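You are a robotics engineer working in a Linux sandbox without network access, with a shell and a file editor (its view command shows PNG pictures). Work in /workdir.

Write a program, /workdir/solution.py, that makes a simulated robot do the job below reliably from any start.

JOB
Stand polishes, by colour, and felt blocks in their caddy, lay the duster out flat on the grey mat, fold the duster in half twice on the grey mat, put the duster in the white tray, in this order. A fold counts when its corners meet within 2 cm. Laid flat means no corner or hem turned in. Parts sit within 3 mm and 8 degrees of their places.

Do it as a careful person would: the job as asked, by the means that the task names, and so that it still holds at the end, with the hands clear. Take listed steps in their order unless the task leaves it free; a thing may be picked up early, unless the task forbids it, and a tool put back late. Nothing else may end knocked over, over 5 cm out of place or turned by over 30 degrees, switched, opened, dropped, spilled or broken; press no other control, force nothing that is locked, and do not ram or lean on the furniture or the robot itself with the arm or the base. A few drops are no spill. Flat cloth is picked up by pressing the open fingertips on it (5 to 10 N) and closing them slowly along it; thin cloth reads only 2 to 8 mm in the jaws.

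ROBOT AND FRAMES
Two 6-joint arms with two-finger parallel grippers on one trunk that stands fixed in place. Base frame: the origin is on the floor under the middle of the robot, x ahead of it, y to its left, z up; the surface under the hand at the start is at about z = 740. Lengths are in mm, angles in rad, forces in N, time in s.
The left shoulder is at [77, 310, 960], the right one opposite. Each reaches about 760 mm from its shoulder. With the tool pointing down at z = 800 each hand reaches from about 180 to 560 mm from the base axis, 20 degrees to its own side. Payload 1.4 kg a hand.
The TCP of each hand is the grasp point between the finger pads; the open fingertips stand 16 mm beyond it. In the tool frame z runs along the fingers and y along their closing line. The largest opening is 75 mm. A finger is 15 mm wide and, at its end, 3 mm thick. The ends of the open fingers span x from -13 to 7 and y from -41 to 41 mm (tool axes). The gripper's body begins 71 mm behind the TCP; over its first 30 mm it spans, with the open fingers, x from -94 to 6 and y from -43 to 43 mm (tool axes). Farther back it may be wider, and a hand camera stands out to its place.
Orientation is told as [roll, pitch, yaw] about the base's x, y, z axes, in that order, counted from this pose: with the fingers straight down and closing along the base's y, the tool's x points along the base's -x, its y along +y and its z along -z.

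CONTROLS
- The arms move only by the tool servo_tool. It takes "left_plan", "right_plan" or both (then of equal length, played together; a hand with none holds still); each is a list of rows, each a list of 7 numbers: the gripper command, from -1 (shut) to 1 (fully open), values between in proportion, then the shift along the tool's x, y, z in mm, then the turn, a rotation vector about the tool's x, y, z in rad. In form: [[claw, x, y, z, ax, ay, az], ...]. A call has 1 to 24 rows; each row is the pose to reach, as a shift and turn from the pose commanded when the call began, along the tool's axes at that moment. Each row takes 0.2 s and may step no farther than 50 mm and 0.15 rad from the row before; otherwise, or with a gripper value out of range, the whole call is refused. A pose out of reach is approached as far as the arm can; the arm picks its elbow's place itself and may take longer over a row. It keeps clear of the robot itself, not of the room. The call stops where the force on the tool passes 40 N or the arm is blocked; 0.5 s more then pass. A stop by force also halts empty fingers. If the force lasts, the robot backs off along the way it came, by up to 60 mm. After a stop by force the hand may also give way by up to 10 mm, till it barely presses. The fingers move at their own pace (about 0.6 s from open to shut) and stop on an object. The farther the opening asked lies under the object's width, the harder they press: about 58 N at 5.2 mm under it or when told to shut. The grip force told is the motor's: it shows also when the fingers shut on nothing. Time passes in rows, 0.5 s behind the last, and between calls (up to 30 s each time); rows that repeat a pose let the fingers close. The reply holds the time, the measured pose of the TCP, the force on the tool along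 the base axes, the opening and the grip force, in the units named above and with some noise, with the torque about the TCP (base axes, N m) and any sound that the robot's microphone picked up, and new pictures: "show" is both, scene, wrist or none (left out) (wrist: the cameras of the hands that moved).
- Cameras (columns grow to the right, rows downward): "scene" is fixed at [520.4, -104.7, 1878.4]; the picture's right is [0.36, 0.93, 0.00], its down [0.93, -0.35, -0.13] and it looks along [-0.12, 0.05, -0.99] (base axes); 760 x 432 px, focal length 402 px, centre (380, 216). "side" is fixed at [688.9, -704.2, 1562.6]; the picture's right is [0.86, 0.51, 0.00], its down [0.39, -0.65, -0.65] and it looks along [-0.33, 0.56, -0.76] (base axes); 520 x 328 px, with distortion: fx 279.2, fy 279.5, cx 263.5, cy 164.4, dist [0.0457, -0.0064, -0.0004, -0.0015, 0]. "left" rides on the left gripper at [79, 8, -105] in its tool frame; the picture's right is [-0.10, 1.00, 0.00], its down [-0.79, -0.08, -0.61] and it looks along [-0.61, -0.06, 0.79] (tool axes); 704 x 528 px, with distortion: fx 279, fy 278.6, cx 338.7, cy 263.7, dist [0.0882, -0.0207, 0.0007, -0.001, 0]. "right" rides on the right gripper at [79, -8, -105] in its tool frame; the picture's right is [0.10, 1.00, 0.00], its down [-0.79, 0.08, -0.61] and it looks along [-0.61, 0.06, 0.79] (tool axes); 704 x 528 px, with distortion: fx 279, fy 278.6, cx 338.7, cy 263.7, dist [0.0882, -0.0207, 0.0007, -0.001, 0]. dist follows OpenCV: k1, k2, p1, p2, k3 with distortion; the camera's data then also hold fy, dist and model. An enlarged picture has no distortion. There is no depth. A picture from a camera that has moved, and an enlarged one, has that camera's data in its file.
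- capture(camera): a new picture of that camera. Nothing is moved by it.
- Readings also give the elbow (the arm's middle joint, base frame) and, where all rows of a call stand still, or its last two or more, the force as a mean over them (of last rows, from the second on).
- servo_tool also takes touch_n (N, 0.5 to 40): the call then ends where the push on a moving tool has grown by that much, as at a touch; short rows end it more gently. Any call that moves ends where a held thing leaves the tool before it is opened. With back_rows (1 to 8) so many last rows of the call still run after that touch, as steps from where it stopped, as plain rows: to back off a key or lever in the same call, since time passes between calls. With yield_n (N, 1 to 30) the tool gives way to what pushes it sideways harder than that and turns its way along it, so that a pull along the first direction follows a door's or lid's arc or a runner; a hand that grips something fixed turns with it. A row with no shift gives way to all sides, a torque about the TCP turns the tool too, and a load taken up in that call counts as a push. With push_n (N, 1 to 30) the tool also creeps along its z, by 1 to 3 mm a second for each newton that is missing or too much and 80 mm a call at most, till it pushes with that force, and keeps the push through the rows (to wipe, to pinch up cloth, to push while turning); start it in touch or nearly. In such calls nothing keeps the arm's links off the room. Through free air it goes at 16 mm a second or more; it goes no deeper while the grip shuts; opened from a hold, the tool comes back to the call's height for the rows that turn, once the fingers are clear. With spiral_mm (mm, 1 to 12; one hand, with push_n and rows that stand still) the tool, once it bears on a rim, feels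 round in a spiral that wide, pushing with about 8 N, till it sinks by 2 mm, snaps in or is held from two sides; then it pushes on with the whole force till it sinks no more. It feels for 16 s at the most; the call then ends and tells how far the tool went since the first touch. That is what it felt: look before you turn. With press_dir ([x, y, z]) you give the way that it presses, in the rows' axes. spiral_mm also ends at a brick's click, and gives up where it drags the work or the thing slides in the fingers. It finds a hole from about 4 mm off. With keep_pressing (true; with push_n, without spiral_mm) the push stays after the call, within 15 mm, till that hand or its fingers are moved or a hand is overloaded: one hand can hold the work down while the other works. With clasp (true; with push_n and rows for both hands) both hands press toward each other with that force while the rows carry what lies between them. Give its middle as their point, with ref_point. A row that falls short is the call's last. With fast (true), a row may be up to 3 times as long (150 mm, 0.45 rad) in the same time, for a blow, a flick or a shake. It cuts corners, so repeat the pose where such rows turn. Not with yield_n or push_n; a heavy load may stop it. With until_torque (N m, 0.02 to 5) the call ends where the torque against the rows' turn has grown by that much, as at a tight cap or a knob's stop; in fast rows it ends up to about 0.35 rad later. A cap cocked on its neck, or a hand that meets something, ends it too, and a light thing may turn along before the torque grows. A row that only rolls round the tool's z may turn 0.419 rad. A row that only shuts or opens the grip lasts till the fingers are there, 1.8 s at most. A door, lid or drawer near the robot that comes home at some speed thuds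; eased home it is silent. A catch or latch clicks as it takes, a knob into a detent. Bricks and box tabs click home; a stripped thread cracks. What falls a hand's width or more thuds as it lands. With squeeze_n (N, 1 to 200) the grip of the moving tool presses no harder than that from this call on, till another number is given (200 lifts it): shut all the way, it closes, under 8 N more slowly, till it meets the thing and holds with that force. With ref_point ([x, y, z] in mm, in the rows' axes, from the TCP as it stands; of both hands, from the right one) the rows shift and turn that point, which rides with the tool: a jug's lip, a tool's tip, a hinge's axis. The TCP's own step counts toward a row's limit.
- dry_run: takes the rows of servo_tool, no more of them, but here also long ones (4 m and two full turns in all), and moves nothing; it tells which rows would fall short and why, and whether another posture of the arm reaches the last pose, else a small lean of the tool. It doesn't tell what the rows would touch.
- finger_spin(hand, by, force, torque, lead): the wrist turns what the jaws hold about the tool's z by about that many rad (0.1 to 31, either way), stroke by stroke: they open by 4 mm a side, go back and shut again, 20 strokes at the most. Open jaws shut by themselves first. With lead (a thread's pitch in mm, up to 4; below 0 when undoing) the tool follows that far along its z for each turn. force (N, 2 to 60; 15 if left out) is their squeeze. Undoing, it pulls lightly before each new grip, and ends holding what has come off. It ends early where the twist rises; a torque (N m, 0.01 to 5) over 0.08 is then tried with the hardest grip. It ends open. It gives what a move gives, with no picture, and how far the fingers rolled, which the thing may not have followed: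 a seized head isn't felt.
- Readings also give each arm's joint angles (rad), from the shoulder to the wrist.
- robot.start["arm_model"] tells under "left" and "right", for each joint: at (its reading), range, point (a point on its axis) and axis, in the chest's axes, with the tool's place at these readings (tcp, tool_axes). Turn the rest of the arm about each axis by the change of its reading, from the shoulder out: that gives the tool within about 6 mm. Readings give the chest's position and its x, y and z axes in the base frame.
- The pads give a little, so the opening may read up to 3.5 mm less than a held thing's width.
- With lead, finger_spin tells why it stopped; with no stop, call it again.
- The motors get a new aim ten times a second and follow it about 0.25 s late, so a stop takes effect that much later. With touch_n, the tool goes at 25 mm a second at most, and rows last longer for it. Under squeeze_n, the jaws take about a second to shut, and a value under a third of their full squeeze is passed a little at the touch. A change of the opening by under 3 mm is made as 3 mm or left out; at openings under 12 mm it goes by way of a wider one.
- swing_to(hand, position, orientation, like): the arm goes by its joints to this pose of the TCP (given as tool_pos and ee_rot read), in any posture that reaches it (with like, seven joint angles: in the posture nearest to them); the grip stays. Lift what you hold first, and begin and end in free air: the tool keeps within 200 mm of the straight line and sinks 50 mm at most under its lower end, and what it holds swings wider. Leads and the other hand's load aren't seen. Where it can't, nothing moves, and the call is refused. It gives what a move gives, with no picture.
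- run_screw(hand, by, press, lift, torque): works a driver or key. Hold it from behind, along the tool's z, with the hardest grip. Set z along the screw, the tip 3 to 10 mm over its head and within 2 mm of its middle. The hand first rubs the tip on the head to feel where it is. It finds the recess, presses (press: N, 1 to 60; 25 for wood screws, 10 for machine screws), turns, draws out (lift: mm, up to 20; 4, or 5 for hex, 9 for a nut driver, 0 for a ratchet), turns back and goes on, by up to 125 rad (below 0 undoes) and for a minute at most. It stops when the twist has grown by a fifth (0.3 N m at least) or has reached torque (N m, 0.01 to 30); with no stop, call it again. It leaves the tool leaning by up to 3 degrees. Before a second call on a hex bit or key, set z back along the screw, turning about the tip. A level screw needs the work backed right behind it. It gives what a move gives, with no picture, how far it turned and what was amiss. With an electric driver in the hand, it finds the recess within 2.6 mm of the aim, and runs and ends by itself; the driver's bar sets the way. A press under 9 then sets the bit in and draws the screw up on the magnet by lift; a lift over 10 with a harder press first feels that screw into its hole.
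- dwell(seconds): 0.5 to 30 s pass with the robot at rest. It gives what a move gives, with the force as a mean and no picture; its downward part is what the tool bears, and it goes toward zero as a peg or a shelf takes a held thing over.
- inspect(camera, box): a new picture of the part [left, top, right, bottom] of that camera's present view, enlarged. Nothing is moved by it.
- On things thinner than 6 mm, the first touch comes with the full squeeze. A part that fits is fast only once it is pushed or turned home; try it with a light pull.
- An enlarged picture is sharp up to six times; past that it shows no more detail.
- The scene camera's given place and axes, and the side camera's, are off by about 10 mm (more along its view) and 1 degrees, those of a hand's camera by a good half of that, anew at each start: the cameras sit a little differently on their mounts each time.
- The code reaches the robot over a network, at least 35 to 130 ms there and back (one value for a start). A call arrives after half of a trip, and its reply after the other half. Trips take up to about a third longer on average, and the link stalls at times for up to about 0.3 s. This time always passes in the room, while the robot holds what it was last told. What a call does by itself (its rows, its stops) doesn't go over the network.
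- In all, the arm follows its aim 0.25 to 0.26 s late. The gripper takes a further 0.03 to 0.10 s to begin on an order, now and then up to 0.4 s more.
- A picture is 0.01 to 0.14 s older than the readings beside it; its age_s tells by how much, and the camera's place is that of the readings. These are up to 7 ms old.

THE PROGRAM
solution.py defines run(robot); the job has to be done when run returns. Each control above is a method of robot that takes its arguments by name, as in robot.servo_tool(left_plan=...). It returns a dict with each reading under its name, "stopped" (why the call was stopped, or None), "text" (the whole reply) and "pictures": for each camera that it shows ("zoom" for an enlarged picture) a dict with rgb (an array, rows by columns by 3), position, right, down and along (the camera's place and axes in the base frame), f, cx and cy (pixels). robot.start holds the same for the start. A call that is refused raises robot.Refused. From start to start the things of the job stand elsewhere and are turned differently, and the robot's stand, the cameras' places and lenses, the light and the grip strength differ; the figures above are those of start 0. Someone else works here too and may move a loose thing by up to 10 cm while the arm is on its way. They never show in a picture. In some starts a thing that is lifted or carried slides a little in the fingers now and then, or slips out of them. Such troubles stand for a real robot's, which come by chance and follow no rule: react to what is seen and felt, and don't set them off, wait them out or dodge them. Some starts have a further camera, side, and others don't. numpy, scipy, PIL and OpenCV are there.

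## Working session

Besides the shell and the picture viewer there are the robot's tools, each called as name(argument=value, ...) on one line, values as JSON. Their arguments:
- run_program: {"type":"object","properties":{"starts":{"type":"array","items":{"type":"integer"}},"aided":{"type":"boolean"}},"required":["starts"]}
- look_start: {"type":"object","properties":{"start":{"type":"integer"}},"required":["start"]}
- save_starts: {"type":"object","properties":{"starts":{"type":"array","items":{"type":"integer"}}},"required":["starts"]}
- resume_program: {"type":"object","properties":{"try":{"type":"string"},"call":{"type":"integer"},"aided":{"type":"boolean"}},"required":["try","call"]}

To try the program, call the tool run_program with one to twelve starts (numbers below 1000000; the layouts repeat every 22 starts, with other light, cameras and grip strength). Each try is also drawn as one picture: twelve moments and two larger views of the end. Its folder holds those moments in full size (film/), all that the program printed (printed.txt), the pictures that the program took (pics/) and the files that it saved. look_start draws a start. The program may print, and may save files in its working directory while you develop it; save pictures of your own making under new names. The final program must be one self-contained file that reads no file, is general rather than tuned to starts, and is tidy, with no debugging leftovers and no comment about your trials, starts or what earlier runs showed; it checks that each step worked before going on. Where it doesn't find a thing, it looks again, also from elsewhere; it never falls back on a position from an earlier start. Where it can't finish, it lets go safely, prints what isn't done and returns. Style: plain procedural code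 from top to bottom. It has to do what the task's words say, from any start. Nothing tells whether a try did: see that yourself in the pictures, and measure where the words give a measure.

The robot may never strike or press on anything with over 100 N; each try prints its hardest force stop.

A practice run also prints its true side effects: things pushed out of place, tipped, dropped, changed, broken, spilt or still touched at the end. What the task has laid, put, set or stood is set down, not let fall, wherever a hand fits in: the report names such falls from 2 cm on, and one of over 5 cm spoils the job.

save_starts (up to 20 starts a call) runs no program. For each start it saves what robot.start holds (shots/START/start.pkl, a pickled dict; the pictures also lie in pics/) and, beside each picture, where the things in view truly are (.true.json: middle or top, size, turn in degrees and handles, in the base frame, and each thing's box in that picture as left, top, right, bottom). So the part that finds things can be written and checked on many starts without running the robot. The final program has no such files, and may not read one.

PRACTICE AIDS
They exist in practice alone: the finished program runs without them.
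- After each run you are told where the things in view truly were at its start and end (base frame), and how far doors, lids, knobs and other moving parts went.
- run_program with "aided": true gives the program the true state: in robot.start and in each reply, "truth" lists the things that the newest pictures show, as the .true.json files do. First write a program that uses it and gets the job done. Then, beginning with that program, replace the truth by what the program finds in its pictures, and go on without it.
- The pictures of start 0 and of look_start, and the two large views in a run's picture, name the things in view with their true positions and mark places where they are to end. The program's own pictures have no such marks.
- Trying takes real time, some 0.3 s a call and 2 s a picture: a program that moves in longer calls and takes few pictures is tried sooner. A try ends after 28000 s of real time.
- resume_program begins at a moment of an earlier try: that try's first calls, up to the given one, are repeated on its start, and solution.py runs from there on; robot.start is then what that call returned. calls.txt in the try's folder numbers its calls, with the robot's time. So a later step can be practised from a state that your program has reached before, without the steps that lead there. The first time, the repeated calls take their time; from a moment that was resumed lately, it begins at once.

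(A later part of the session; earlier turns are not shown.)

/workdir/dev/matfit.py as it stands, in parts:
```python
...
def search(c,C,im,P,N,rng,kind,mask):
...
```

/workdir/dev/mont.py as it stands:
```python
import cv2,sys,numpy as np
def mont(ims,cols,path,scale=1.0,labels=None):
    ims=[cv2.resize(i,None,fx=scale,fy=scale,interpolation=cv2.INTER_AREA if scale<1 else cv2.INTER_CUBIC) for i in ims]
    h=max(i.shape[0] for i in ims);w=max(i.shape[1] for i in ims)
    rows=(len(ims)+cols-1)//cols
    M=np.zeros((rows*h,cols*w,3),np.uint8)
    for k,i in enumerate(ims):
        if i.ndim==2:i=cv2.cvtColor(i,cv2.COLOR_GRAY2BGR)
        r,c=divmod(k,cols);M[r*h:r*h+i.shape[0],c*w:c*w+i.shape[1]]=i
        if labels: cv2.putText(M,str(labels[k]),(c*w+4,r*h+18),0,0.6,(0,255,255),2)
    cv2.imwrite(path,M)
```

```bash
cd /workdir/dev; cat src/62_parts_planning.py src/64_parts_handling.py
```

```text
# ---------------------------------------------------------------- planning how to move a part

UPRIGHT_TILTS = (0.4, 0.5, 0.3, 0.6, 0.2, 0.7, 0.1, 0.8, 0.0, -0.15, -0.3)
# Angles between the fingers and a toppled part: to stand it up, and only to turn it.
RIGHTING_TILTS = (-0.8, 1.05, -0.9, 1.15)
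LYING_TILTS = (-1.2, 1.9, -0.9, 2.2, -1.5, 1.6, -1.9, 1.25)
TAKE_PLAY = 16.0
PUT_PLAY = 7.0
HOVER = 45.0


def part_blocks(part):
    """A part as obstacles."""
    frame, middle = part["frame"], centre_of(part)
    if not stands(frame):
        half = np.abs((hull_points(part) - middle) @ rot(UP * heading(frame[:3, 2]))).max(0)
        return [block(middle, heading(frame[:3, 2]), half[:2], middle[2] + half[2])]
    place, yaw, foot = frame[:2, 3], heading(frame[:3, 0]), frame[2, 3]
    if part["kind"] == "felt":
        return [block(place, yaw, FELT_SIZE[:2] / 2, foot + FELT_SIZE[2])]
    top = apply(frame, [0, 0, BOTTLE_HEIGHT])
    return [block(place, 0, (0, 0), foot + SHOULDER_Z + 4, BOTTLE_RADIUS), block(top, 0, (0, 0), top[2], CAP_RADIUS)]


def obstacles_of(caddy, parts):
    """All that the left hand has to keep clear of."""
    body = block(caddy[:2, 3], heading(caddy[:3, 0]), CADDY_SIZE[:2] / 2, BENCH_Z + CADDY_SIZE[2])
    return fixtures() + [body] + [thing for part in parts for thing in part_blocks(part)]


def part_balls(part):
    """A part as balls (x, y, z, radius) in its own frame."""
    if part["kind"] == "felt":
        return np.array([(x, y, z, 6) for x in (-6, 6) for y in (-16, 0, 16) for z in (5, 25, 45, 60)], float)
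    rim = [(*12 * direction(angle), 5, 6) for angle in np.arange(8) * np.pi / 4]
    return np.array(rim + [(0, 0, z, BOTTLE_RADIUS + 1) for z in (20, 40, 60)] + [(0, 0, 82, 13)])


def grips_on(part, goal):
    """Ways to hold a part on its way to a goal: its width in the jaws, their tilt, and tool poses in its frame."""
    if part["kind"] == "felt":
        shapes = [(*FELT_SIZE[:2], np.radians([90, -90])), (*FELT_SIZE[1::-1], np.radians([0, 180]))]
    else:
        shapes = [(2 * BOTTLE_RADIUS, 2 * BOTTLE_RADIUS, np.radians(np.arange(0, 360, 15)))]
    upright = stands(part["frame"])
    tilts = UPRIGHT_TILTS if upright else RIGHTING_TILTS if stands(goal) else LYING_TILTS
    height = (55 if part["kind"] == "felt" else 62) - (0 if upright else 14)
    for tilt, (span, thickness, turns) in itertools.product(tilts, shapes):
        off_axis = 0 if upright else np.sign(tilt) * min(0, thickness / 2 - TIP_REACH - 3)
        yield span, tilt, [tool_pose(at(off_axis * direction(turn), height), turn, tilt) for turn in turns]


def best_grip(frame, grips, opening, obstacles):
    """The roomiest grip on a part at a frame from which the hand can also rise; (merit, tool) or None."""
    balls, choices = hand_spheres("left", opening), []
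    for tool in (frame @ grip for grip in grips):
        twist = abs(wrapped(yaw_of(tool) - bearing_to("left", tool[:3, 3])))
        over = shifted(tool, UP * HOVER)
        if twist < 2.2 and abs(tool[2, 1]) < 0.12 and tool[2, 2] < -0.3:
            tips = room(balls[balls[:, 2] > -10], tool, obstacles)
            rest = min(room(balls[balls[:, 2] <= -10], tool, obstacles + [bench_block()]), room(balls, over, obstacles))
            if tips > 1 and rest > 3:
                choices.append((min(3 * tips + 4, rest, 16) - 3 * twist, tool, over))
    for reserve in (12, 0):
        for merit, tool, over in sorted(choices, key=lambda choice: -choice[0]):
            outward = at(reserve * direction(bearing_to("left", tool[:3, 3])), 0)
            if in_reach("left", shifted(over, outward), 0.06) and in_reach("left", tool, 0.06):
                return merit + reserve - 12, tool
    return None


def plan_move(part, goal, obstacles):
    """How best to take a part and set it down at a goal; or None."""
    best = None
    for span, tilt, grips in grips_on(part, goal):
        put = best_grip(goal, grips, span + PUT_PLAY, obstacles)
        take = put and best_grip(part["frame"], grips, span + TAKE_PLAY, obstacles)
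        if take:
            merit = min(put[0], take[0]) - 5 * abs(tilt - 0.4) * stands(part["frame"])
            if best is None or merit > best["merit"]:
                best = {"merit": merit, "take": take[1], "put": put[1], "span": span, "part": part}
            if merit > 9:
                break
    return best


def spare_spots(obstacles):
    """Free places on the mat where a part can wait."""
    spots = [at([ahead, STATE["mat"][1, 3] + aside], MAT_Z) for ahead in (385, 330) for aside in (70, 130, 0)]
    return [spot for spot in spots if room(np.array([[0, 0, 40, 55.0]]), pose(place=spot), obstacles) > 0]


def goals_for(part, caddy, free_seats, obstacles):
    """Where a part may go next, as (seat, frame): first into the caddy, else to the mat for a better grip."""
    spots, frame = spare_spots(obstacles), part["frame"]
    if stands(frame):
        seats = [seat for seat in free_seats if kind_for(seat) == part["kind"]]
        seats.sort(key=lambda seat: -np.linalg.norm(seat_frame(caddy, seat)[:2, 3] - ARMS["left"]["points"][0, :2]))
        waiting = any(np.linalg.norm(spot - frame[:3, 3]) < 15 for spot in spots) or part["kind"] != "felt"
        return ([(seat, seat_frame(caddy, seat)) for seat in seats],
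                [(None, flat_pose(spot, MAT_Z, heading(caddy[:3, 0]))) for spot in spots[:3] if not waiting])
    rise = UP * (centre_of(part)[2] - hull_points(part)[:, 2].min())
    lying = [(spot, rot(UP * (bearing_to("left", spot) + swing - heading(frame[:3, 2]))) @ frame[:3, :3])
             for spot in spots[:2] for swing in (np.pi, 1.75, -1.75)]
    return ([(None, flat_pose(spot, MAT_Z, yaw)) for spot in spots[:2] for yaw in (0, 0.8, 1.6, 2.4)],
            [(None, pose(turn, spot + rise - turn[:, 2] * part_height(part) / 2)) for spot, turn in lying])


def next_move(loose, caddy, filled):
    """Choose the next move: the low felt blocks go before the bottles, and the bottle beside them last."""
    free_seats = [seat for seat in SEATS if seat not in filled]
    for kind in ("felt", "yellow", "red", "green"):
        moves = []
        for rank, part in itertools.product((0, 1), (part for part in loose if part["kind"] == kind)):
            others = [other for other in loose if other is not part] + seated_parts(caddy, filled)
            obstacles = obstacles_of(caddy, others)
            for seat, goal in goals_for(part, caddy, free_seats, obstacles)[rank]:
                plan = plan_move(part, goal, obstacles)
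                if plan and plan["merit"] > 1:
                    return dict(plan, seat=seat, others=others)
                moves += [dict(plan, seat=seat, others=others)] if plan else []
        if moves:
            return max(moves, key=lambda plan: plan["merit"])
    return None


def swinging_path(hand, start, end):
    """Poses in a straight line whose heading turns the way that the wrist can."""
    twists = [wrapped(yaw_of(tool) - bearing_to(hand, tool[:3, 3])) for tool in (start, end)]
    swing = twists[1] - twists[0] + wrapped(bearing_to(hand, end[:3, 3]) - bearing_to(hand, start[:3, 3]))
    unswung = nudged(end, np.r_[0, 0, 0, -UP * swing])
    turn = np.linalg.norm(gap(start, unswung)[3:])
    count = int(max(np.linalg.norm(end[:3, 3] - start[:3, 3]) / 15, abs(swing) / 0.1, turn / 0.1, 1))
    return [nudged(blend(start, unswung, share), np.r_[0, 0, 0, UP * swing * share])
            for share in np.linspace(0, 1, count + 1)[1:]]


def route(hand, start, end, balls, obstacles):
    """The lowest way up, across and down that stays in reach and clear of obstacles; failing that, the roomiest."""
    obstacles, ways = obstacles + [bench_block()], []
    slack = [max(0, 11 - room(balls, tool, obstacles)) for tool in (start, end)]
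    for height in max(start[2, 3], end[2, 3]) + np.arange(0, 181, 15):
        first, last = raised(hand, start, height), raised(hand, end, height)
        across = [raised(hand, tool, height) for tool in swinging_path(hand, first, last)[2:-1:3]]
        path = [start, first, *across, last, end]
        extras = [slack[0], *[0] * (len(across) + 1), slack[1]]
        ways.append((min(room(balls, blend(a, b, share), obstacles) + extra for a, b, extra in zip(path, path[1:], extras)
                         for share in np.linspace(0, 1, int(rows_between(a, b, 12)) + 2)), path[1:]))
        if ways[-1][0] > 9:
            break
    return max(ways, key=lambda way: way[0])[1]


# ---------------------------------------------------------------- standing the parts in the caddy

# How far a part leans, across its width and its depth, as it enters its seat.
FULL_LEAN = np.array([0.25, 0.16])


def bring(tool, speed=12.0, within=0.8):
    """Put the left hand exactly at a nearby pose."""
    move({"left": [tool]}, speed)
    settle({"left": reading_for("left", tool)}, within)


def fly(tool, balls, obstacles, speed=30.0):
    """Take the left hand, and what it holds, over the obstacles to a pose."""
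    if where("left")[0, 3] < 200:
        travel({"left": raised("left", tool, 940)})
    move({"left": route("left", where("left"), tool, balls, obstacles)}, speed)
    settle({"left": reading_for("left", tool)}, 1.5, 2)


def overviews():
    """Views of the parts' side of the bench: from the scene camera, then from the left hand's."""
    park("left")
    yield scene_view(*parts_area(), 835)
    for aside in (330, 480, 180):
        place = at([290, STATE["mat"][1, 3] + aside], 960)
        travel({"left": raised("left", tool_pose(place, bearing_to("left", place) / 2, -0.2), place[2])})
        yield hand_view("left")


def survey(filled):
    """The caddy and the loose parts; seats found filled are added to the list."""
    caddy, loose = None, []
    for view in overviews():
        frame, parts = find_parts(view, filled)
        if frame is not None:
            caddy = frame
            filled += {seat_of(part, caddy) for part in parts} - {None, *filled}
            wanted = [kind_for(seat) for seat in SEATS if seat not in filled]
            for part in parts:
                alike = [other for other in loose if other["kind"] == part["kind"]]
                if (not seat_of(part, caddy) and len(alike) < wanted.count(part["kind"])
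                        and all(np.linalg.norm(centre_of(part) - centre_of(other)) > 25 for other in loose)):
                    loose.append(part)
            if len(loose) >= len(wanted):
                break
    return caddy, loose


def take_part(plan, obstacles):
    """Close the left hand on a part, aiming by its camera. Gives the part's frame in the tool's, or None."""
    part, span, tool = dict(plan["part"]), plan["span"], plan["take"]
    set_jaws({"left": span + TAKE_PLAY})
    fly(shifted(tool, UP * HOVER), hand_spheres("left", span + TAKE_PLAY), obstacles + part_blocks(part))
    for spread in [[5, 5, 2, 0.01, 0.01, 0.1], [2.5, 2.5, 1.5, 0.01, 0.01, 0.04]][:1 + stands(part["frame"])]:
        frame, met = fit_thing(hand_view("left"), part, spread, plan["others"] * (not stands(part["frame"])))
        log_fit("take", part, frame, met)
        if met < 0.45:
            return None
        if part["kind"] != "felt" and stands(frame):
            frame = pose(part["frame"][:3, :3], frame[:3, 3])
        tool, part["frame"] = frame @ inverse(part["frame"]) @ tool, frame
        bring(tool, within=1.2)
    set_jaws({"left": 0}, 5)
    if abs(width("left") - span + 1) > 3.5:
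        set_jaws({"left": span + TAKE_PLAY}, 3)
        return None
    hold = inverse(where("left")) @ frame
    return shifted(hold, [0, -apply(hold, [0, 0, 55])[1], 0])


def held_frame(view, kind, hold, knocked=False):
    """The held part's frame in the tool's, refitted to a view in case it has slid down or been knocked askew."""
    tool = view["pose"] @ inverse(ARMS["left"]["mount"])
    level = inverse(flat_pose((0, 0), 0, yaw_of(tool))) @ tool
    view, frame = dict(view, pose=level @ ARMS["left"]["mount"]), level @ hold
    if kind != "felt" and width("left") < 2 * CAP_RADIUS + 3:
        frame = frame @ pose(place=UP * min(0, apply(inverse(hold), [0, 0, 0])[2] - BOTTLE_HEIGHT + 2))
    fits = [fit_thing(view, {"kind": kind, "frame": frame}, [along, 0.7, down, 0.01, turn, 0.01])
            for along, down, turn in [(1.5, 1.5, 0.02), (1.5, 8, 0.02), (3, 4, 0.12)][:2 + knocked]]
    log([log_fit("held", {"kind": kind, "frame": frame}, *fit) for fit in fits] and "")
    return inverse(level) @ fits[np.argmax([met - 0.04 * rank for rank, (_, met) in enumerate(fits)])][0]


def holding():
    return width("left") > 12


def release(span):
    """Open the left hand on a part that has been set down, and rise from it."""
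    for play in (PUT_PLAY, PUT_PLAY + 3, PUT_PLAY + 8):
        if width("left") < span + 3.5:
            set_jaws({"left": span + play}, 3)
    move({"left": [shifted(where("left"), UP * HOVER)]}, 12)


def entry_path(kind, seat, lean):
    """Frames that lead a part into a seat corner first, sweep that corner to the walls, and right the part."""
    rim, side = CADDY_SIZE[2] - SEAT_Z, np.sign(lean)
    corner = at(side * (FELT_SIZE[:2] / 2 if kind == "felt" else BOTTLE_RADIUS * 0.7), 0)
    return [seat @ pose(rot([-lean[1] * share, lean[0] * share, 0]), corner + at(side * aside, z)) @ pose(place=-corner)
            for aside, z, share in ((-5, rim + 7, 1), (-5, rim - 7, 1), (3, rim - 10, 1), (1, rim - 18, 0.4), (0, -4, 0))]


def entry_paths(plan, seat, hold, obstacles):
    """The tool's ways into a seat, the best first. A bottle's rounded foot is first tried upright."""
    kind, balls, paths = plan["part"]["kind"], hand_spheres("left", plan["span"]), []
    leans = [(size, np.array(signs) * FULL_LEAN * size) for size in (1, 0.6) for signs in itertools.product((1, -1), repeat=2)]
    for size, lean in [(0 if kind == "felt" else 2, np.zeros(2)), *leans]:
        tools = [frame @ inverse(hold) for frame in entry_path(kind, seat, lean)]
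        clear = min(room(balls, tool, obstacles) for tool in tools)
        elbow = min(joints_for("left", tool)[0][2] for tool in tools[:3])
        if clear > -1 and all(in_reach("left", tool, 0.02) for tool in tools[:3]):
            paths.append((10 * size + min(clear, 4) + 10 * min(elbow, 0.9), tools))
    return [tools for _, tools in sorted(paths, key=lambda path: -path[0])]


def seat_part(plan, hold, caddy, filled):
    """Lower the held part into its seat, aiming by the hand's camera. Gives its hold, and whether it went in."""
    kind = plan["part"]["kind"]
    seat = inverse(caddy) @ plan["put"] @ inverse(plan["take"]) @ plan["part"]["frame"]
    seat = flat_pose([SEATS[plan["seat"]], 0], SEAT_Z, heading(seat[:3, 0]))
    for attempt in range(4):
        view = hand_view("left")
        hold = held_frame(view, kind, hold, knocked=attempt > 0)
        hiding = [{"kind": kind, "frame": where("left") @ hold}] + seated_parts(caddy, filled)
        frame, met = fit_thing(view, {"kind": "caddy", "frame": caddy}, [6, 6, 2, 0.01, 0.01, 0.03], hiding)
        log_fit("caddy", {"kind": "caddy", "frame": caddy}, frame, met)
        caddy = frame
        paths = entry_paths(plan, caddy @ seat, hold, obstacles_of(caddy, plan["others"]))
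        if met < 0.5 or not holding() or not paths:
            break
        tools = paths[attempt % min(len(paths), 3)]
        bring(tools[0], 8)
        log_aim(plan, hold, caddy)
        move({"left": tools[1:4]}, 3)
        log("probe %.1f" % (where("left")[2, 3] - tools[3][2, 3]), STATE["reply"]["left_force"])
        if where("left")[2, 3] - tools[3][2, 3] < 11:
            move({"left": tools[4:]}, 5)
            log_aim(plan, hold, caddy)
            if where("left")[2, 3] - tools[4][2, 3] < 13:
                return hold, True
        move({"left": [shifted(where("left"), UP * (tools[0][2, 3] + 8 - where("left")[2, 3]))]}, 8)
    return hold, False


def set_aside(kind, hold, goal):
    """Set the held part down at a frame, over which it hangs."""
    tool = goal @ inverse(held_frame(hand_view("left"), kind, hold))
    bring(shifted(tool, UP * 10), within=2)
    move({"left": [shifted(tool, -UP * 5)]}, 4)


def move_part(plan, caddy, filled):
    """Carry out a planned move; a part that goes into its seat is added to the filled ones."""
    part, span, obstacles = plan["part"], plan["span"], obstacles_of(caddy, plan["others"])
    hold = take_part(plan, obstacles)
    if hold is None:
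        move({"left": [raised("left", where("left"), plan["take"][2, 3] + HOVER)]}, 15)
        return
    shape = part_balls(part)
    balls = np.vstack([hand_spheres("left", span), np.c_[apply(hold, shape[:, :3]), shape[:, 3]]])
    move({"left": [shifted(where("left"), UP * 12)]}, 8)
    fly(shifted(plan["put"], UP * 42), balls, obstacles, 25)
    goal = plan["put"] @ inverse(plan["take"]) @ part["frame"]
    if plan["seat"] and holding():
        hold, seated = seat_part(plan, hold, caddy, filled)
        filled += [plan["seat"]] * seated
        if not seated and holding():
            spins = [pose(rot(UP * yaw)) @ inverse(hold) for yaw in np.arange(0, 6.2, 0.3)]
            rests = [best_grip(pose(place=spot), spins, span + PUT_PLAY, obstacles) for spot in spare_spots(obstacles)]
            goal = next((rest[1] @ hold for rest in rests if rest), part["frame"])
            fly(shifted(goal @ inverse(hold), UP * 30), balls, obstacles, 25)
    if plan["seat"] not in filled and holding():
        set_aside(part["kind"], hold, goal)
    release(span)


def stock_caddy():
    """Stand the three polishes and the two felt blocks in their seats."""
    filled = []
    for _ in range(16):
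        caddy, loose = survey(filled)
        log("survey", filled, ["%s%s %.2f" % (p["kind"], "" if stands(p["frame"]) else " LYING", p["met"]) for p in loose])
        if len(filled) == len(SEATS):
            STATE["standing"] = obstacles_of(caddy, seated_parts(caddy, filled))
            return
        plan = caddy is not None and next_move(loose, caddy, filled)
        if plan:
            move_part(plan, caddy, filled)
    raise Unfinished("not all of the polishes and felt blocks stand in the caddy")
```

```bash
cd /workdir/runs/125_start228; sed -n 55,110p calls.txt | cut -c1-200; ls pics | head -60; cat /workdir/dev/src/60_parts_survey.py
```

```text
55 93.5 s dwell
56 93.6 s capture
57 96.9 s servo_tool
58 98.0 s dwell
59 98.2 s capture
60 101.4 s servo_tool
61 104.1 s servo_tool
62 105.2 s servo_tool
63 105.3 s inspect
64 110.7 s servo_tool
65 116.2 s servo_tool
66 117.1 s servo_tool
67 118.8 s servo_tool
68 119.6 s servo_tool
69 119.8 s capture
70 121.8 s servo_tool
71 122.7 s servo_tool
72 122.8 s capture
73 124.7 s servo_tool
74 126.2 s servo_tool
75 131.7 s servo_tool
76 132.6 s servo_tool
77 132.8 s inspect
78 137.8 s servo_tool
79 143.4 s servo_tool
80 144.2 s servo_tool
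81 145.9 s servo_tool
82 146.8 s servo_tool
83 146.9 s capture
84 148.9 s servo_tool
85 149.1 s capture
86 150.9 s servo_tool
87 152.4 s servo_tool
88 157.9 s servo_tool
89 158.7 s servo_tool
90 158.8 s inspect
91 164.0 s servo_tool
92 169.5 s servo_tool
93 170.3 s servo_tool
94 172.1 s servo_tool
95 173.0 s servo_tool
96 173.1 s capture
97 175.5 s servo_tool
98 176.5 s servo_tool
99 177.3 s servo_tool
100 177.5 s capture
101 179.5 s servo_tool
102 181.2 s servo_tool
103 186.8 s servo_tool
104 187.7 s servo_tool
105 187.8 s inspect
106 193.4 s servo_tool
107 198.9 s servo_tool
108 199.8 s servo_tool
109 201.6 s servo_tool
110 202.5 s servo_tool
000_left.json
000_left.png
000_right.json
000_right.png
000_scene.json
000_scene.png
000_side.json
000_side.png
002_scene.json
002_scene.png
003_zoom.json
003_zoom.png
007_left.json
007_left.png
010_left.json
010_left.png
014_left.json
014_left.png
018_left.json
018_left.png
021_left.json
021_left.png
026_left.json
026_left.png
030_left.json
030_left.png
034_left.json
034_left.png
038_left.json
038_left.png
045_right.json
045_right.png
048_right.json
048_right.png
052_right.json
052_right.png
056_right.json
056_right.png
059_right.json
059_right.png
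063_right.json
063_right.png
067_right.json
067_right.png
071_right.json
071_right.png
074_right.json
074_right.png
079_zoom.json
079_zoom.png
087_left.json
087_left.png
090_left.json
090_left.png
097_zoom.json
097_zoom.png
104_left.json
104_left.png
106_left.json
106_left.png
# ---------------------------------------------------------------- finding the parts

PLAN_STEP = 1.5


def ramp(values, start, end):
    return np.clip((values - start) / (end - start), 0, 1)


def colour_classes(view):
    """How much each pixel looks like each material; hues are counted from the bench's."""
    logs, middle = log_colours(view), STATE["mat"][:2, 3]
    hues = np.stack([logs[..., 0] - logs[..., 1], logs[..., 1] - logs[..., 2], logs.mean(-1)], -1)
    plan, seen = from_above(view, hues, plan_grid(middle + [-190, -600], middle + [300, 600], BENCH_Z, 10))
    bench = plan[seen & (plan[..., 0] < -0.08)]
    warm, sunny, light = np.moveaxis(hues - (np.median(bench, axis=0) if len(bench) else 0), -1, 0)
    grey = ramp(np.abs(warm - 0.18), 0.12, 0.07) * ramp(np.abs(sunny + 0.13), 0.14, 0.09)
    return {"red": ramp(warm - 1.2 * sunny, 0.45, 0.65) * ramp(sunny, 0.12, 0.04),
            "yellow": ramp(sunny - 0.4 * warm + 0.1 * ramp(light, 0.3, 0.7), 0.1, 0.22) * ramp(warm, 0.05, 0.2),
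            "green": ramp(warm - 0.5 * sunny, -0.15, -0.32),
            "wood": ramp(warm, 0.28, 0.38) * ramp(sunny, -0.02, 0.06) * ramp(sunny, 0.5, 0.35),
            "grey": grey * ramp(light, -0.35, -0.1), "white": grey * ramp(light, 0.1, 0.4)}


def parts_area():
    middle = STATE["mat"][:2, 3]
    return middle + [-235, -40], middle + [260, 660]


def pattern_points(half, yaw, step=PLAN_STEP):
    """The points of a square template, in the axes of a thing turned by yaw."""
    count = int(half / step) + 1
    return plan_grid([-count] * 2, [count + 1] * 2, 0, 1.0) @ rot(UP * yaw) * step


def mean_under(plan, pattern):
    return fftconvolve(plan.astype(np.float32), pattern[::-1, ::-1].astype(np.float32), "same") / int(pattern.sum())


def best_places(scores, points, least, apart):
    """Up to four peaks over a least score in a stack of score maps, as (score, map's index, place)."""
    top = scores.max(0)
    for _ in range(4):
        spot = np.unravel_index(top.argmax(), top.shape)
        if top[spot] > least:
            yield top[spot], scores[:, spot[0], spot[1]].argmax(), points[spot]
        top = np.where(np.linalg.norm(points - points[spot], axis=-1) < apart, -9, top)


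def find_caddy(view, classes):
    """The caddy's frame, its x running from the red hole to the slots; or None."""
    step = 2 * PLAN_STEP
    points = plan_grid(*parts_area(), BENCH_Z + CADDY_SIZE[2], step)
    plans = {name: np.multiply(*from_above(view, classes[name], points)) for name in ("wood", *COLOURS)}
    solid, yaws, scores = sum(plans.values()).clip(0, 1), np.radians(np.arange(0, 180, 4)), []
    for yaw in yaws:
        beyond = (np.abs(pattern_points(135, yaw, step)[..., :2]) - CADDY_SIZE[:2] / 2).max(-1)
        scores.append(mean_under(solid, beyond < 0) - 0.5 * mean_under(plans["wood"], (beyond > 2) & (beyond < 10)))

    def colours_met(frame):
        return sum(sample(classes[name], project(view, apply(frame, plan_grid(
            (SEATS[name] - 24, -24), (SEATS[name] + 24, 24), CADDY_SIZE[2], 2.0)))).mean() for name in COLOURS)

    for _, index, place in best_places(np.array(scores), points, 0.2, 15):
        guess = max((flat_pose(place, BENCH_Z, yaws[index] + turn) for turn in (0, np.pi)), key=colours_met)
        frame, met = fit_thing(view, {"kind": "caddy", "frame": guess}, [6, 6, 0.3, 0.001, 0.001, 0.04])
        if met > 0.55 and colours_met(frame) > 0.15:
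            return flat_pose(frame[:2, 3], BENCH_Z, heading(frame[:3, 0]))
    return None


def lying_frame(middle, yaw, length, edgewise=False):
    """The frame of a part that lies with its top toward yaw, and its x (or else its y) upright."""
    turn = rot(UP * yaw) @ rot([0, np.pi / 2, 0]) @ rot(UP * np.pi / 2 * edgewise)
    return pose(turn, middle - turn[:, 2] * length / 2)


def refined(view, part):
    """A part with its frame fitted to a view from above, and with the share of its edges met."""
    frame, met = fit_thing(view, part, [3, 3, 0.7, 0.004, 0.004, 0.1])
    return dict(part, frame=frame, met=met)


def standing_guess(view, kind, top, yaw, caddy):
    """Where a part stands whose top, were it on the bench, shows at a place: in a seat, on the caddy or beside it."""
    ray = (top - view["pose"][:3, 3]) / (view["pose"][2, 3] - top[2])
    seated, perched = (apply(inverse(caddy), top - ray * foot)[:2] for foot in (SEAT_Z, CADDY_SIZE[2]))
    if any(np.linalg.norm(seated - [x, 0]) < 8 for x in SEATS.values()):
        foot = SEAT_Z
    else:
        foot = CADDY_SIZE[2] * (np.abs(perched) < CADDY_SIZE[:2] / 2 - 5).all()
    return {"kind": kind, "frame": flat_pose(top - ray * foot, BENCH_Z + foot, yaw)}


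def find_bottle(view, classes, colour, caddy):
    """The bottle with a cap of this colour, standing or lying; or None."""
    points = plan_grid(*parts_area(), BENCH_Z + BOTTLE_HEIGHT, PLAN_STEP)
    plan = np.multiply(*from_above(view, classes[colour], points))
    radii = np.linalg.norm(pattern_points(20, 0), axis=-1)
    scores = mean_under(plan, radii < 9) - mean_under(plan, (radii > 15) & (radii < 19))
    body = plan_grid((-1, -12), (0, 13), 0, 3.0)[0][:, None] + np.linspace((0, 0, 4), (0, 0, 70), 20)
    found = []
    for _, _, cap in best_places(scores[None], points, 0.25, 30):
        low_cap = cap + (cap - view["pose"][:3, 3]) / (view["pose"][2, 3] - cap[2]) * (BOTTLE_HEIGHT - BOTTLE_RADIUS)
        lying = [lying_frame(low_cap - at(38 * direction(yaw), 0), yaw, BOTTLE_HEIGHT) for yaw in np.arange(0, 6.28, 0.1)]
        whites = [sample(classes["white"], project(view, apply(frame, body))).mean() for frame in lying]
        guesses = [standing_guess(view, colour, cap, 0, caddy)]
        guesses += [{"kind": colour, "frame": lying[np.argmax(whites)]}] * int(max(whites) > 0.4)
        found += [part for part in (refined(view, guess) for guess in guesses) if part["met"] > 0.52]
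        if any(part["met"] > 0.68 for part in found):
            break
    return max(found, key=lambda part: part["met"], default=None)


def felt_faces(view, greys, upright):
    """Places where a felt block's upper face seems to lie, with this axis of it upright."""
    points = plan_grid(*parts_area(), BENCH_Z + FELT_SIZE[upright], PLAN_STEP)
    grey = np.multiply(*from_above(view, greys, points))
    logs = from_above(view, log_colours(view, 1.0), points)[0]
    slopes = np.gradient(2.0 * logs - logs.mean(-1, keepdims=True), axis=(0, 1))
    yaws = np.radians(np.arange(0, 180, 10))
    edges = [ramp(np.linalg.norm(slopes[0] * float(np.cos(yaw)) + slopes[1] * float(np.sin(yaw)), axis=-1), 0.02, 0.12)
             for yaw in yaws]
    half, scores = np.delete(FELT_SIZE, upright) / 2, []
    for index, yaw in enumerate(yaws):
        offsets = pattern_points(np.linalg.norm(half) + 2, yaw)[..., :2]
        beyond = np.abs(offsets) - half
        sides = [mean_under(edges[(index + 9 * axis) % 18], (np.abs(beyond[..., axis]) < 1.2)
                            & (beyond[..., 1 - axis] < -2) & (offsets[..., axis] * sign > 0))
                 for axis in (0, 1) for sign in (1, -1)]
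        scores.append(mean_under(grey, beyond.max(-1) < -1.5) * (np.mean(sides, 0) + np.min(sides, 0)) / 2)
    return [(score, yaws[index], top) for score, index, top in best_places(np.array(scores), points, 0.35, 22)]


def find_felts(view, classes, caddy, others, count):
    """So many felt blocks, standing or lying, apart from some other parts."""
    greys, found, felts = classes["grey"] * ~silhouette(view, others, 1), [], []
    for upright in (2, 1, 0):
        if sum(score > 1.45 for score, _ in felts) >= count:
            break
        for score, yaw, top in felt_faces(view, greys, upright):
            lying = lying_frame(top - UP * FELT_SIZE[upright] / 2, yaw + np.pi / 2, FELT_SIZE[2], upright == 1)
            part = refined(view, standing_guess(view, "felt", top, yaw, caddy) if upright == 2
                           else {"kind": "felt", "frame": lying})
            found.append((score + part["met"], part))
        felts = []
        for score, part in sorted(found, key=lambda pair: -pair[0]):
            if score > 1.0 and all(np.linalg.norm(centre_of(part) - centre_of(other)) > 38 for _, other in felts):
                felts.append((score, part))
    return [part for _, part in felts[:count]]


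def seat_of(part, caddy):
    """The seat that a part stands in, if it is one meant for it."""
    return next((seat for seat in SEATS if kind_for(seat) == part["kind"] and part["frame"][2, 2] > 0.98
                 and np.linalg.norm(part["frame"][:3, 3] - seat_frame(caddy, seat)[:3, 3]) < 8), None)


def find_parts(view, filled):
    """The caddy, and the parts that a view from above shows besides those in the filled seats."""
    classes = colour_classes(view)
    caddy = find_caddy(view, classes)
    if caddy is None:
        return None, []
    wanted = [kind_for(seat) for seat in SEATS if seat not in filled]
    bottles = [part for part in (find_bottle(view, classes, colour, caddy) for colour in COLOURS if colour in wanted) if part]
    others = bottles + seated_parts(caddy, filled)
    return caddy, bottles + find_felts(view, classes, caddy, others, wanted.count("felt"))
```

View /workdir/runs/125_start228/film.png

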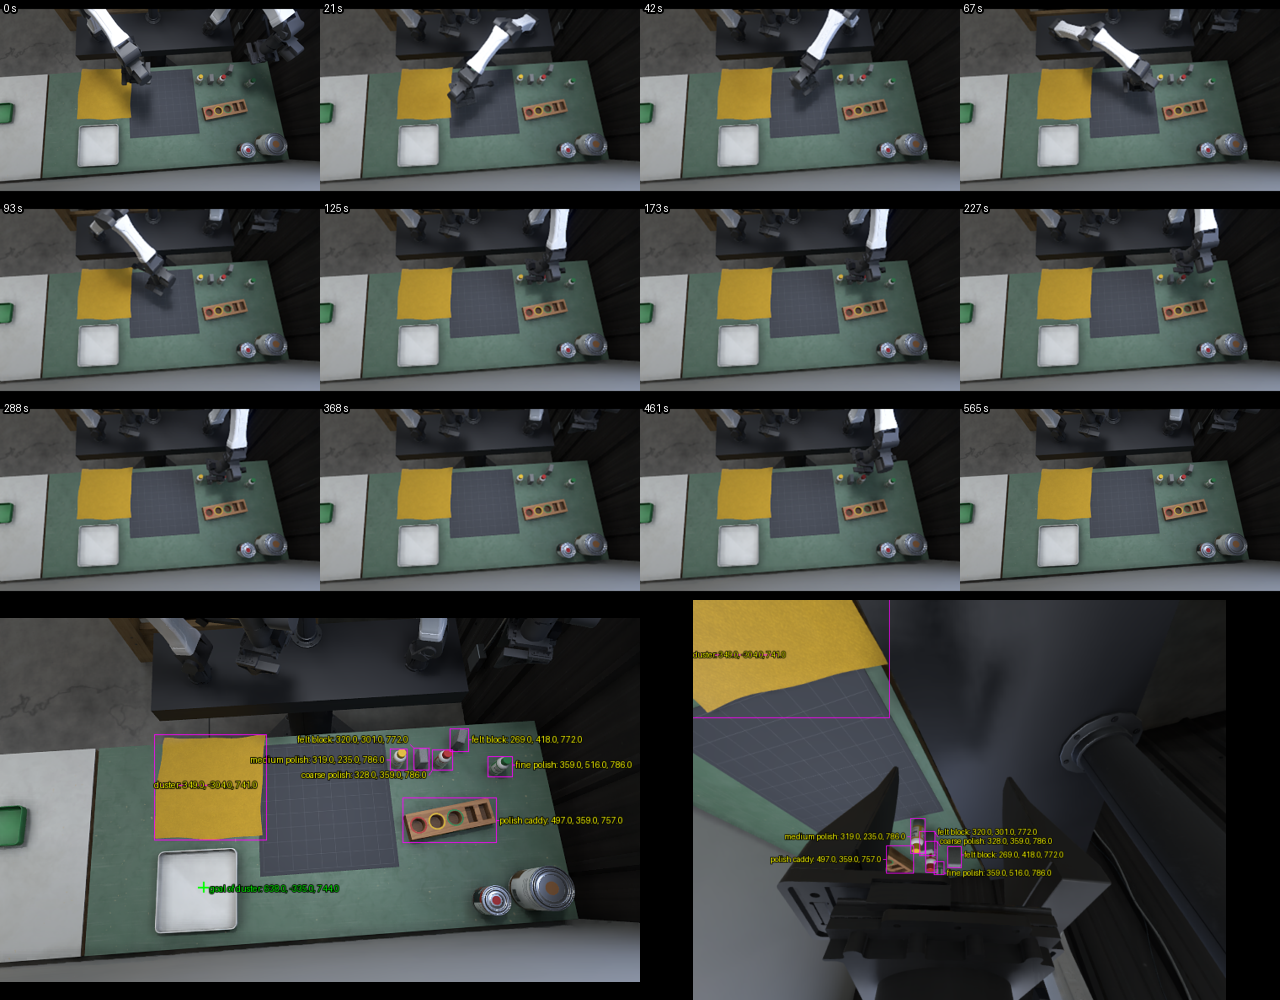

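```bash
cd /workdir/dev; cat mt.py; cat src/58_parts_models.py | sed -n 60,178p; python3 mt.py 125_start228 '(087|090|104|106)_left' 2
```

```text
import glob,re,cv2,sys
from mont import *
fs=[f for r in sorted(glob.glob('/workdir/runs/%s*'%sys.argv[1]),key=lambda s:int(s.split('start')[1])) for f in sorted(glob.glob(r+'/s[0-9]*.png')) if re.search(sys.argv[2],f)]
s=int(sys.argv[4]) if len(sys.argv)>4 else 200
mont([cv2.resize(cv2.imread(f),(s,s),interpolation=cv2.INTER_AREA) for f in fs],int(sys.argv[3]),'/workdir/out/a.png',1,[f.split('/')[-2].split('start')[1]+' '+f.split('/')[-1][4:-4] for f in fs])
    circle = np.arange(24) * np.pi / 12
    if kind == "caddy":
        top = CADDY_SIZE[2]
        marks = rim_marks(0, top, CADDY_SIZE[:2], 5)
        for seat, x in SEATS.items():
            marks += (arc_marks(x, top, RING_RADII[0], circle) + arc_marks(x, top, RING_RADII[1], circle)
                      if seat in COLOURS else rim_marks(x, top, SLOT_SIZE, 4))
    elif kind == "felt":
        marks, eye = [], eye - UP * FELT_SIZE[2] / 2
        for i, j, a, b in [(i, j, a, b) for i, j in ((0, 1), (0, 2), (1, 2)) for a in (-1, 1) for b in (-1, 1)]:
            if a * eye[i] > FELT_SIZE[i] / 2 or b * eye[j] > FELT_SIZE[j] / 2:
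                ends = np.array([-FELT_SIZE, FELT_SIZE]) / 2
                ends[:, i], ends[:, j] = a * FELT_SIZE[i] / 2, b * FELT_SIZE[j] / 2
                marks += line_marks(*(ends + UP * FELT_SIZE[2] / 2), 10)
    else:
        facing, away = heading(eye), np.linalg.norm(eye[:2])
        marks = arc_marks(0, BOTTLE_HEIGHT, CAP_RADIUS, circle)
        for radius, low, high, count, rings in ((BOTTLE_RADIUS, 0, SHOULDER_Z, 14, (0, *LABEL_Z)),
                                                (CAP_RADIUS, CAP_Z, BOTTLE_HEIGHT, 4, (CAP_Z,))):
            if away > 0.08 * np.linalg.norm(eye) + radius:
                half = np.arccos(radius / away)
                for side in (direction(facing + half), direction(facing - half)):
                    marks += line_marks(at(radius * side, low), at(radius * side, high), count)
                marks += [mark for z in rings for mark in arc_marks(0, z, radius, facing + half * np.linspace(-0.8, 0.8, 11))]
    return np.array(marks, float)


def hull_points(thing):
    """Points whose convex hull is the thing."""
    if thing["kind"] in COLOURS:
        rings = ((BOTTLE_RADIUS, 0), (BOTTLE_RADIUS, SHOULDER_Z + 3), (CAP_RADIUS, BOTTLE_HEIGHT))
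        points = [at(radius * direction(k * np.pi / 8), z) for radius, z in rings for k in range(16)]
    else:
        size = FELT_SIZE if thing["kind"] == "felt" else CADDY_SIZE
        points = np.array(list(itertools.product((-0.5, 0.5), (-0.5, 0.5), (0, 1)))) * size
    return apply(thing["frame"], points)


def silhouette(view, things, grow=0):
    """The pixels of a view that some things cover."""
    mask = np.zeros(view["rgb"].shape[:2], np.uint8)
    for thing in things:
        points = hull_points(thing)
        if (apply(inverse(view["pose"]), points)[:, 2] > 15).all():
            cv2.fillConvexPoly(mask, cv2.convexHull(np.round(project(view, points)).astype(np.int32)), 1)
    return cv2.dilate(mask, np.ones((2 * grow + 1, 2 * grow + 1), np.uint8)) > 0


EDGE_OFFSETS = np.arange(-40, 40.1, 0.5)


def edge_peaks(image, pixels, normals):
    """Along each normal, the strength (0 to 1) of every colour edge and its exact offset."""
    line = pixels[:, None] + EDGE_OFFSETS[None, :, None] * normals[:, None]
    beside = normals[:, None, ::-1] * [2, -2]
    profile = np.stack([np.mean([sample(image[..., c], line + k * beside) for k in (-1, 0, 1)], axis=0)
                        for c in range(3)], -1)
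    steps = (np.roll(profile, 2, 1) - np.roll(profile, -2, 1)) / (gaussian_filter(profile, (0, 16, 0)) + 10)
    change = np.linalg.norm(2.0 * steps - 1.3 * steps.mean(-1, keepdims=True), axis=-1)
    before, after = np.roll(change, 1, 1), np.roll(change, -1, 1)
    peaks = (change > before) & (change >= after) & (np.abs(EDGE_OFFSETS) < 38)
    exact = EDGE_OFFSETS + 0.25 * np.clip((before - after) / np.minimum(before - 2 * change + after, -1e-9), -1, 1)
    return peaks * change ** 2 / (change ** 2 + 0.1 ** 2), exact


def likeliest_step(strength, slopes, step, scatter, spread, blur):
    """Search by random draws for the step that brings most marks near an edge."""
    evidence = np.tanh(gaussian_filter(strength ** 2, (0, 2 * blur)) * blur * 5)
    draws, base = np.random.default_rng(0), step
    for _ in range(4):
        tries = draws.multivariate_normal(step, scatter, 1500)
        columns = 2 * ((tries - base) @ slopes - EDGE_OFFSETS[0])
        met = map_coordinates(evidence, [np.broadcast_to(np.arange(len(evidence)), columns.shape), columns], order=1)
        best = tries[np.argsort(0.5 * ((tries / spread) ** 2).sum(1) - met.sum(1))[:50]]
        step, scatter = best.mean(0), 2.5 * np.cov(best.T) + np.diag((0.02 * blur * spread) ** 2)
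    return step, scatter


def fit_thing(view, thing, spread, hidden_by=()):
    """Refit a thing's frame to the edges in a view; spread says how far off it may be.

    Gives the frame and the share of its edges that are then met.
    """
    image = gaussian_filter(view["rgb"].astype(np.float32), (0.7, 0.7, 0))
    covered = silhouette(view, hidden_by, 3)
    pivot = pose(place=[0, 0, CADDY_SIZE[2] if thing["kind"] == "caddy" else part_height(thing) - 22])
    spread, step = np.array(spread, float), np.zeros(6)
    scatter = np.diag(spread ** 2)

    def frame_at(step):
        return nudged(thing["frame"] @ pivot, step) @ inverse(pivot)

    for blur in (4.0, 2.5, 1.5, 2.0, 1.4, 1.0, 0.8):
        marks = visible_edges(thing["kind"], apply(inverse(frame_at(step)), view["pose"][:3, 3]))
        pixels = project(view, apply(frame_at(step), marks[:, :3]))
        keep = clear_of_gripper(view, pixels)
        keep[keep] = ~covered[pixels[keep, 1].astype(int), pixels[keep, 0].astype(int)]
        if keep.sum() < 25:
            return thing["frame"], 0.0
        marks, pixels = marks[keep], pixels[keep]
        normals = (project(view, apply(frame_at(step), marks[:, :3] + marks[:, 3:])) - pixels)[:, ::-1] * [1, -1]
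        normals /= np.linalg.norm(normals, axis=1, keepdims=True) + 1e-9
        slopes = np.stack([((project(view, apply(frame_at(step + nudge), marks[:, :3])) - pixels) * normals).sum(1)
                           for nudge in np.diag(spread) * 0.01]) / (0.01 * spread[:, None])
        strength, offsets = edge_peaks(image, pixels, normals)
        if scatter is not None:
            step, scatter = likeliest_step(strength, slopes, step, scatter, spread, blur)
            scatter = scatter if blur > 2 else None
            continue
        base = step
        for _ in range(3):
            misses = offsets - ((step - base) @ slopes)[:, None]
            weights = strength ** 2 * np.exp(-0.5 * (misses / blur) ** 2)
            weights, misses = weights.max(1), misses[np.arange(len(misses)), weights.argmax(1)]
            hessian = (slopes * weights) @ slopes.T + np.diag(spread ** -2.0)
            step = step + np.linalg.solve(hessian, slopes @ (weights * misses) - step / spread ** 2)
    return frame_at(step), np.sqrt(weights).mean()

Traceback (most recent call last):
  File "/workdir/dev/mt.py", line 5, in <module>
    mont([cv2.resize(cv2.imread(f),(s,s),interpolation=cv2.INTER_AREA) for f in fs],int(sys.argv[3]),'/workdir/out/a.png',1,[f.split('/')[-2].split('start')[1]+' '+f.split('/')[-1][4:-4] for f in fs])
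    ~~~~^^^^^^^^^^^^^^^^^^^^^^^^^^^^^^^^^^^^^^^^^^^^^^^^^^^^^^^^^^^^^^^^^^^^^^^^^^^^^^^^^^^^^^^^^^^^^^^^^^^^^^^^^^^^^^^^^^^^^^^^^^^^^^^^^^^^^^^^^^^^^^^^^^^^^^^^^^^^^^^^^^^^^^^^^^^^^^^^^^^^^^^^^^^^^^^^
  File "/workdir/dev/mont.py", line 4, in mont
    h=max(i.shape[0] for i in ims);w=max(i.shape[1] for i in ims)
ValueError: max() iterable argument is empty
```

View /workdir/out/a.png

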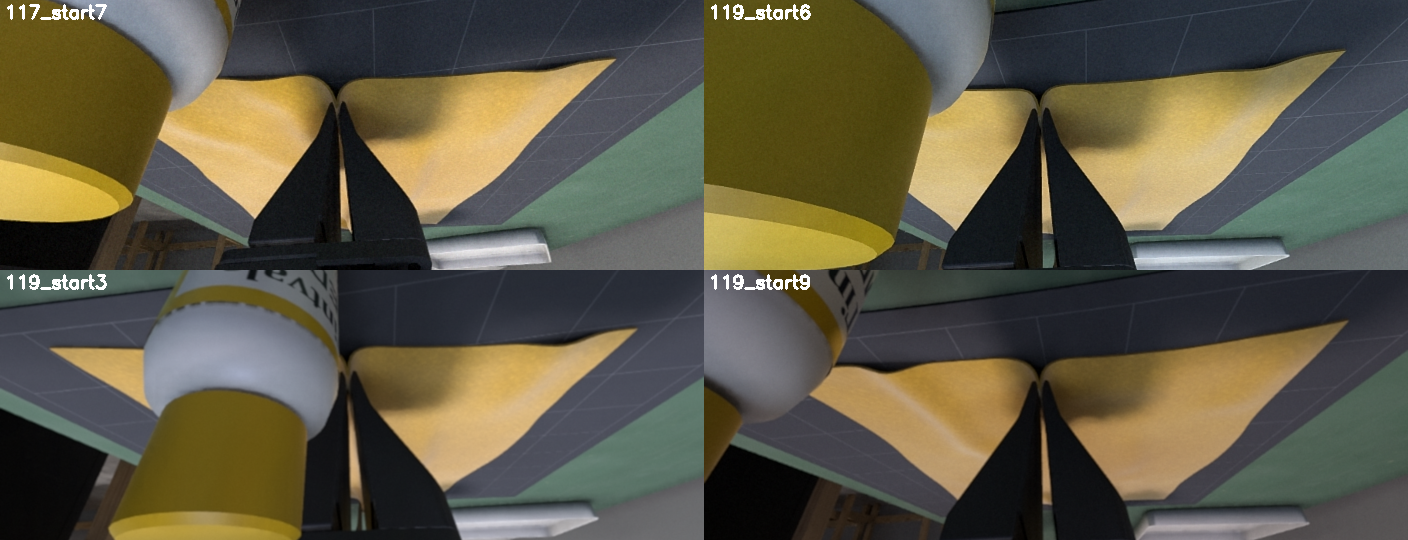

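```bash
cd /workdir/dev; cat > pm.py <<'E'
import glob,re,cv2,sys
from mont import *
fs=[f for r in sorted(glob.glob('/workdir/runs/%s*'%sys.argv[1])) for f in sorted(glob.glob(r+'/pics/*.png')) if re.search(sys.argv[2],f)]
s=float(sys.argv[4]) if len(sys.argv)>4 else 0.6
mont([cv2.resize(cv2.imread(f),None,fx=s,fy=s,interpolation=cv2.INTER_AREA) for f in fs],int(sys.argv[3]),'/workdir/out/a.png',1,[f.split('/')[-3].split('start')[1]+' '+f.split('/')[-1][:-4] for f in fs])
E
python3 pm.py 125_start228 '(087|090|104|106)_left' 2 0.7; cat e16.py | head -60; grep -n "def log_fit" -A8 *.py | head -30
```

```text
from e15 import *
def log_step(step,low):
    e=corners()[IX][:,:2];log('S',I(step),'BN TN BF TF'.split()[np.linalg.norm(e-low,axis=1).argmin()],rel3(REC['A'],corners()),*(['W',REC.pop('Wd')] if 'Wd' in REC else []))
    REC['r0']=read_pose('right')[:2,3]
def log_pull(back): log('pulled',I((read_pose('right')[:2,3]-REC['r0'])@REC['A'])[0],rel3(REC['A']))
core.log_step=log_step;core.log_pull=log_pull
def log_taken(cloth,taken):
    for h,x in taken.items():
        t=apply(where(h),[7,0,16]);y=where(h)[:2,1];l=tb()[:,:2]-t[:2];k=np.argsort(np.abs(l@left_of(y)))
        log('TK',h[0],I(x),sorted(I(l[k[:2]]@y))[::-1] if cloth['area']>7e4 else I(l[IX]@y),width(h))
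core.log_taken=log_taken
def log_cloth(d,steps): REC['nlay']=steps[:];REC['layA']=d['area']/9e4
core.log_cloth=log_cloth
def step1():
    for n in range(6):
        d=lay_out();log('LAY',''.join(s[0] for s in REC['nlay']),'%.3f'%REC['layA']);keep('laid',d);way=fold_once(d,n)
        if way: break
    else: raise Unfinished('no pinch 1')
    d=see_duster();keep('fold1',d)
    if not is_folded(d,300,150): log('NOT FOLDED 1')
    turn_strip(d,way);d=see_duster();keep('turned',d)
def step2():
    for n in range(3):
        d,ax,A,t=strip();log('TB0',t)
        if fold_again(d,n): break
        smooth_strip(see_duster())
    else: raise Unfinished('no pinch 2')
    d=see_duster();log('F2',rel3(A,corners()),'' if is_folded(d,150,150) else 'NOT');keep('fold2',d)
def log_clamp():
    w=direction(true_tray()[1]+np.pi/2);A=np.array([w,left_of(w)]).T
    if 'sl' in REC: log('SL',REC.pop('sl').count('['),rel3(A),width('right'))
    else: log('IN',rel3(A))
core.log_clamp=log_clamp
def step3():
    tray=see_tray();t0=true_tray()[0]
    for n in range(3):
        d=bring_to_rim(tray);w=direction(true_tray()[1]+np.pi/2);A=np.array([w,left_of(w)]).T;log('RIM',rel3(A,corners()));keep('staged',d);lift_into_tray(d,tray);d=see_duster()
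        if in_tray(d['middle'],tray): break
    t=true_tray()[0];o=(d['outline']-t)@A;log('TR',rel3(A,corners()),'box',I([o.min(0),o.max(0)]),'tray',I(t-t0));keep('tray',d)
p1.py:42:def log_fit(tag,thing,frame,met):
p1.py-43-    log(tag,thing['kind'],'met %.2f'%met,gap(thing['frame'],frame)*[1,1,1,57,57,57])
p1.py-44-def log_aim(plan,hold,caddy):
p1.py-45-    v=hand_view('left');c,P=true_parts();f=where('left')@hold
p1.py-46-    q=min((p for p in P if p['kind']==plan['part']['kind']),key=lambda p:np.linalg.norm(p['frame'][:3,3]-f[:3,3]))
p1.py-47-    log('AIM',plan['seat'],'true off',apply(inverse(seat_frame(c,plan['seat'])),q['frame'][:3,3]),'tilt',q['tilt'],'yaw %.1f'%np.degrees(wrapped(heading(q['frame'][:3,0])-heading(c[:3,0]),np.pi)) if q['kind']=='felt' else '','believed',apply(inverse(seat_frame(caddy,plan['seat'])),f[:3,3]),'w',width('left'))
p1.py-48-core.log=log;core.log_fit=log_fit;core.log_aim=log_aim
p1.py-49-def parts_report():
p1.py-50-    scene_view();c,P=true_parts()
```

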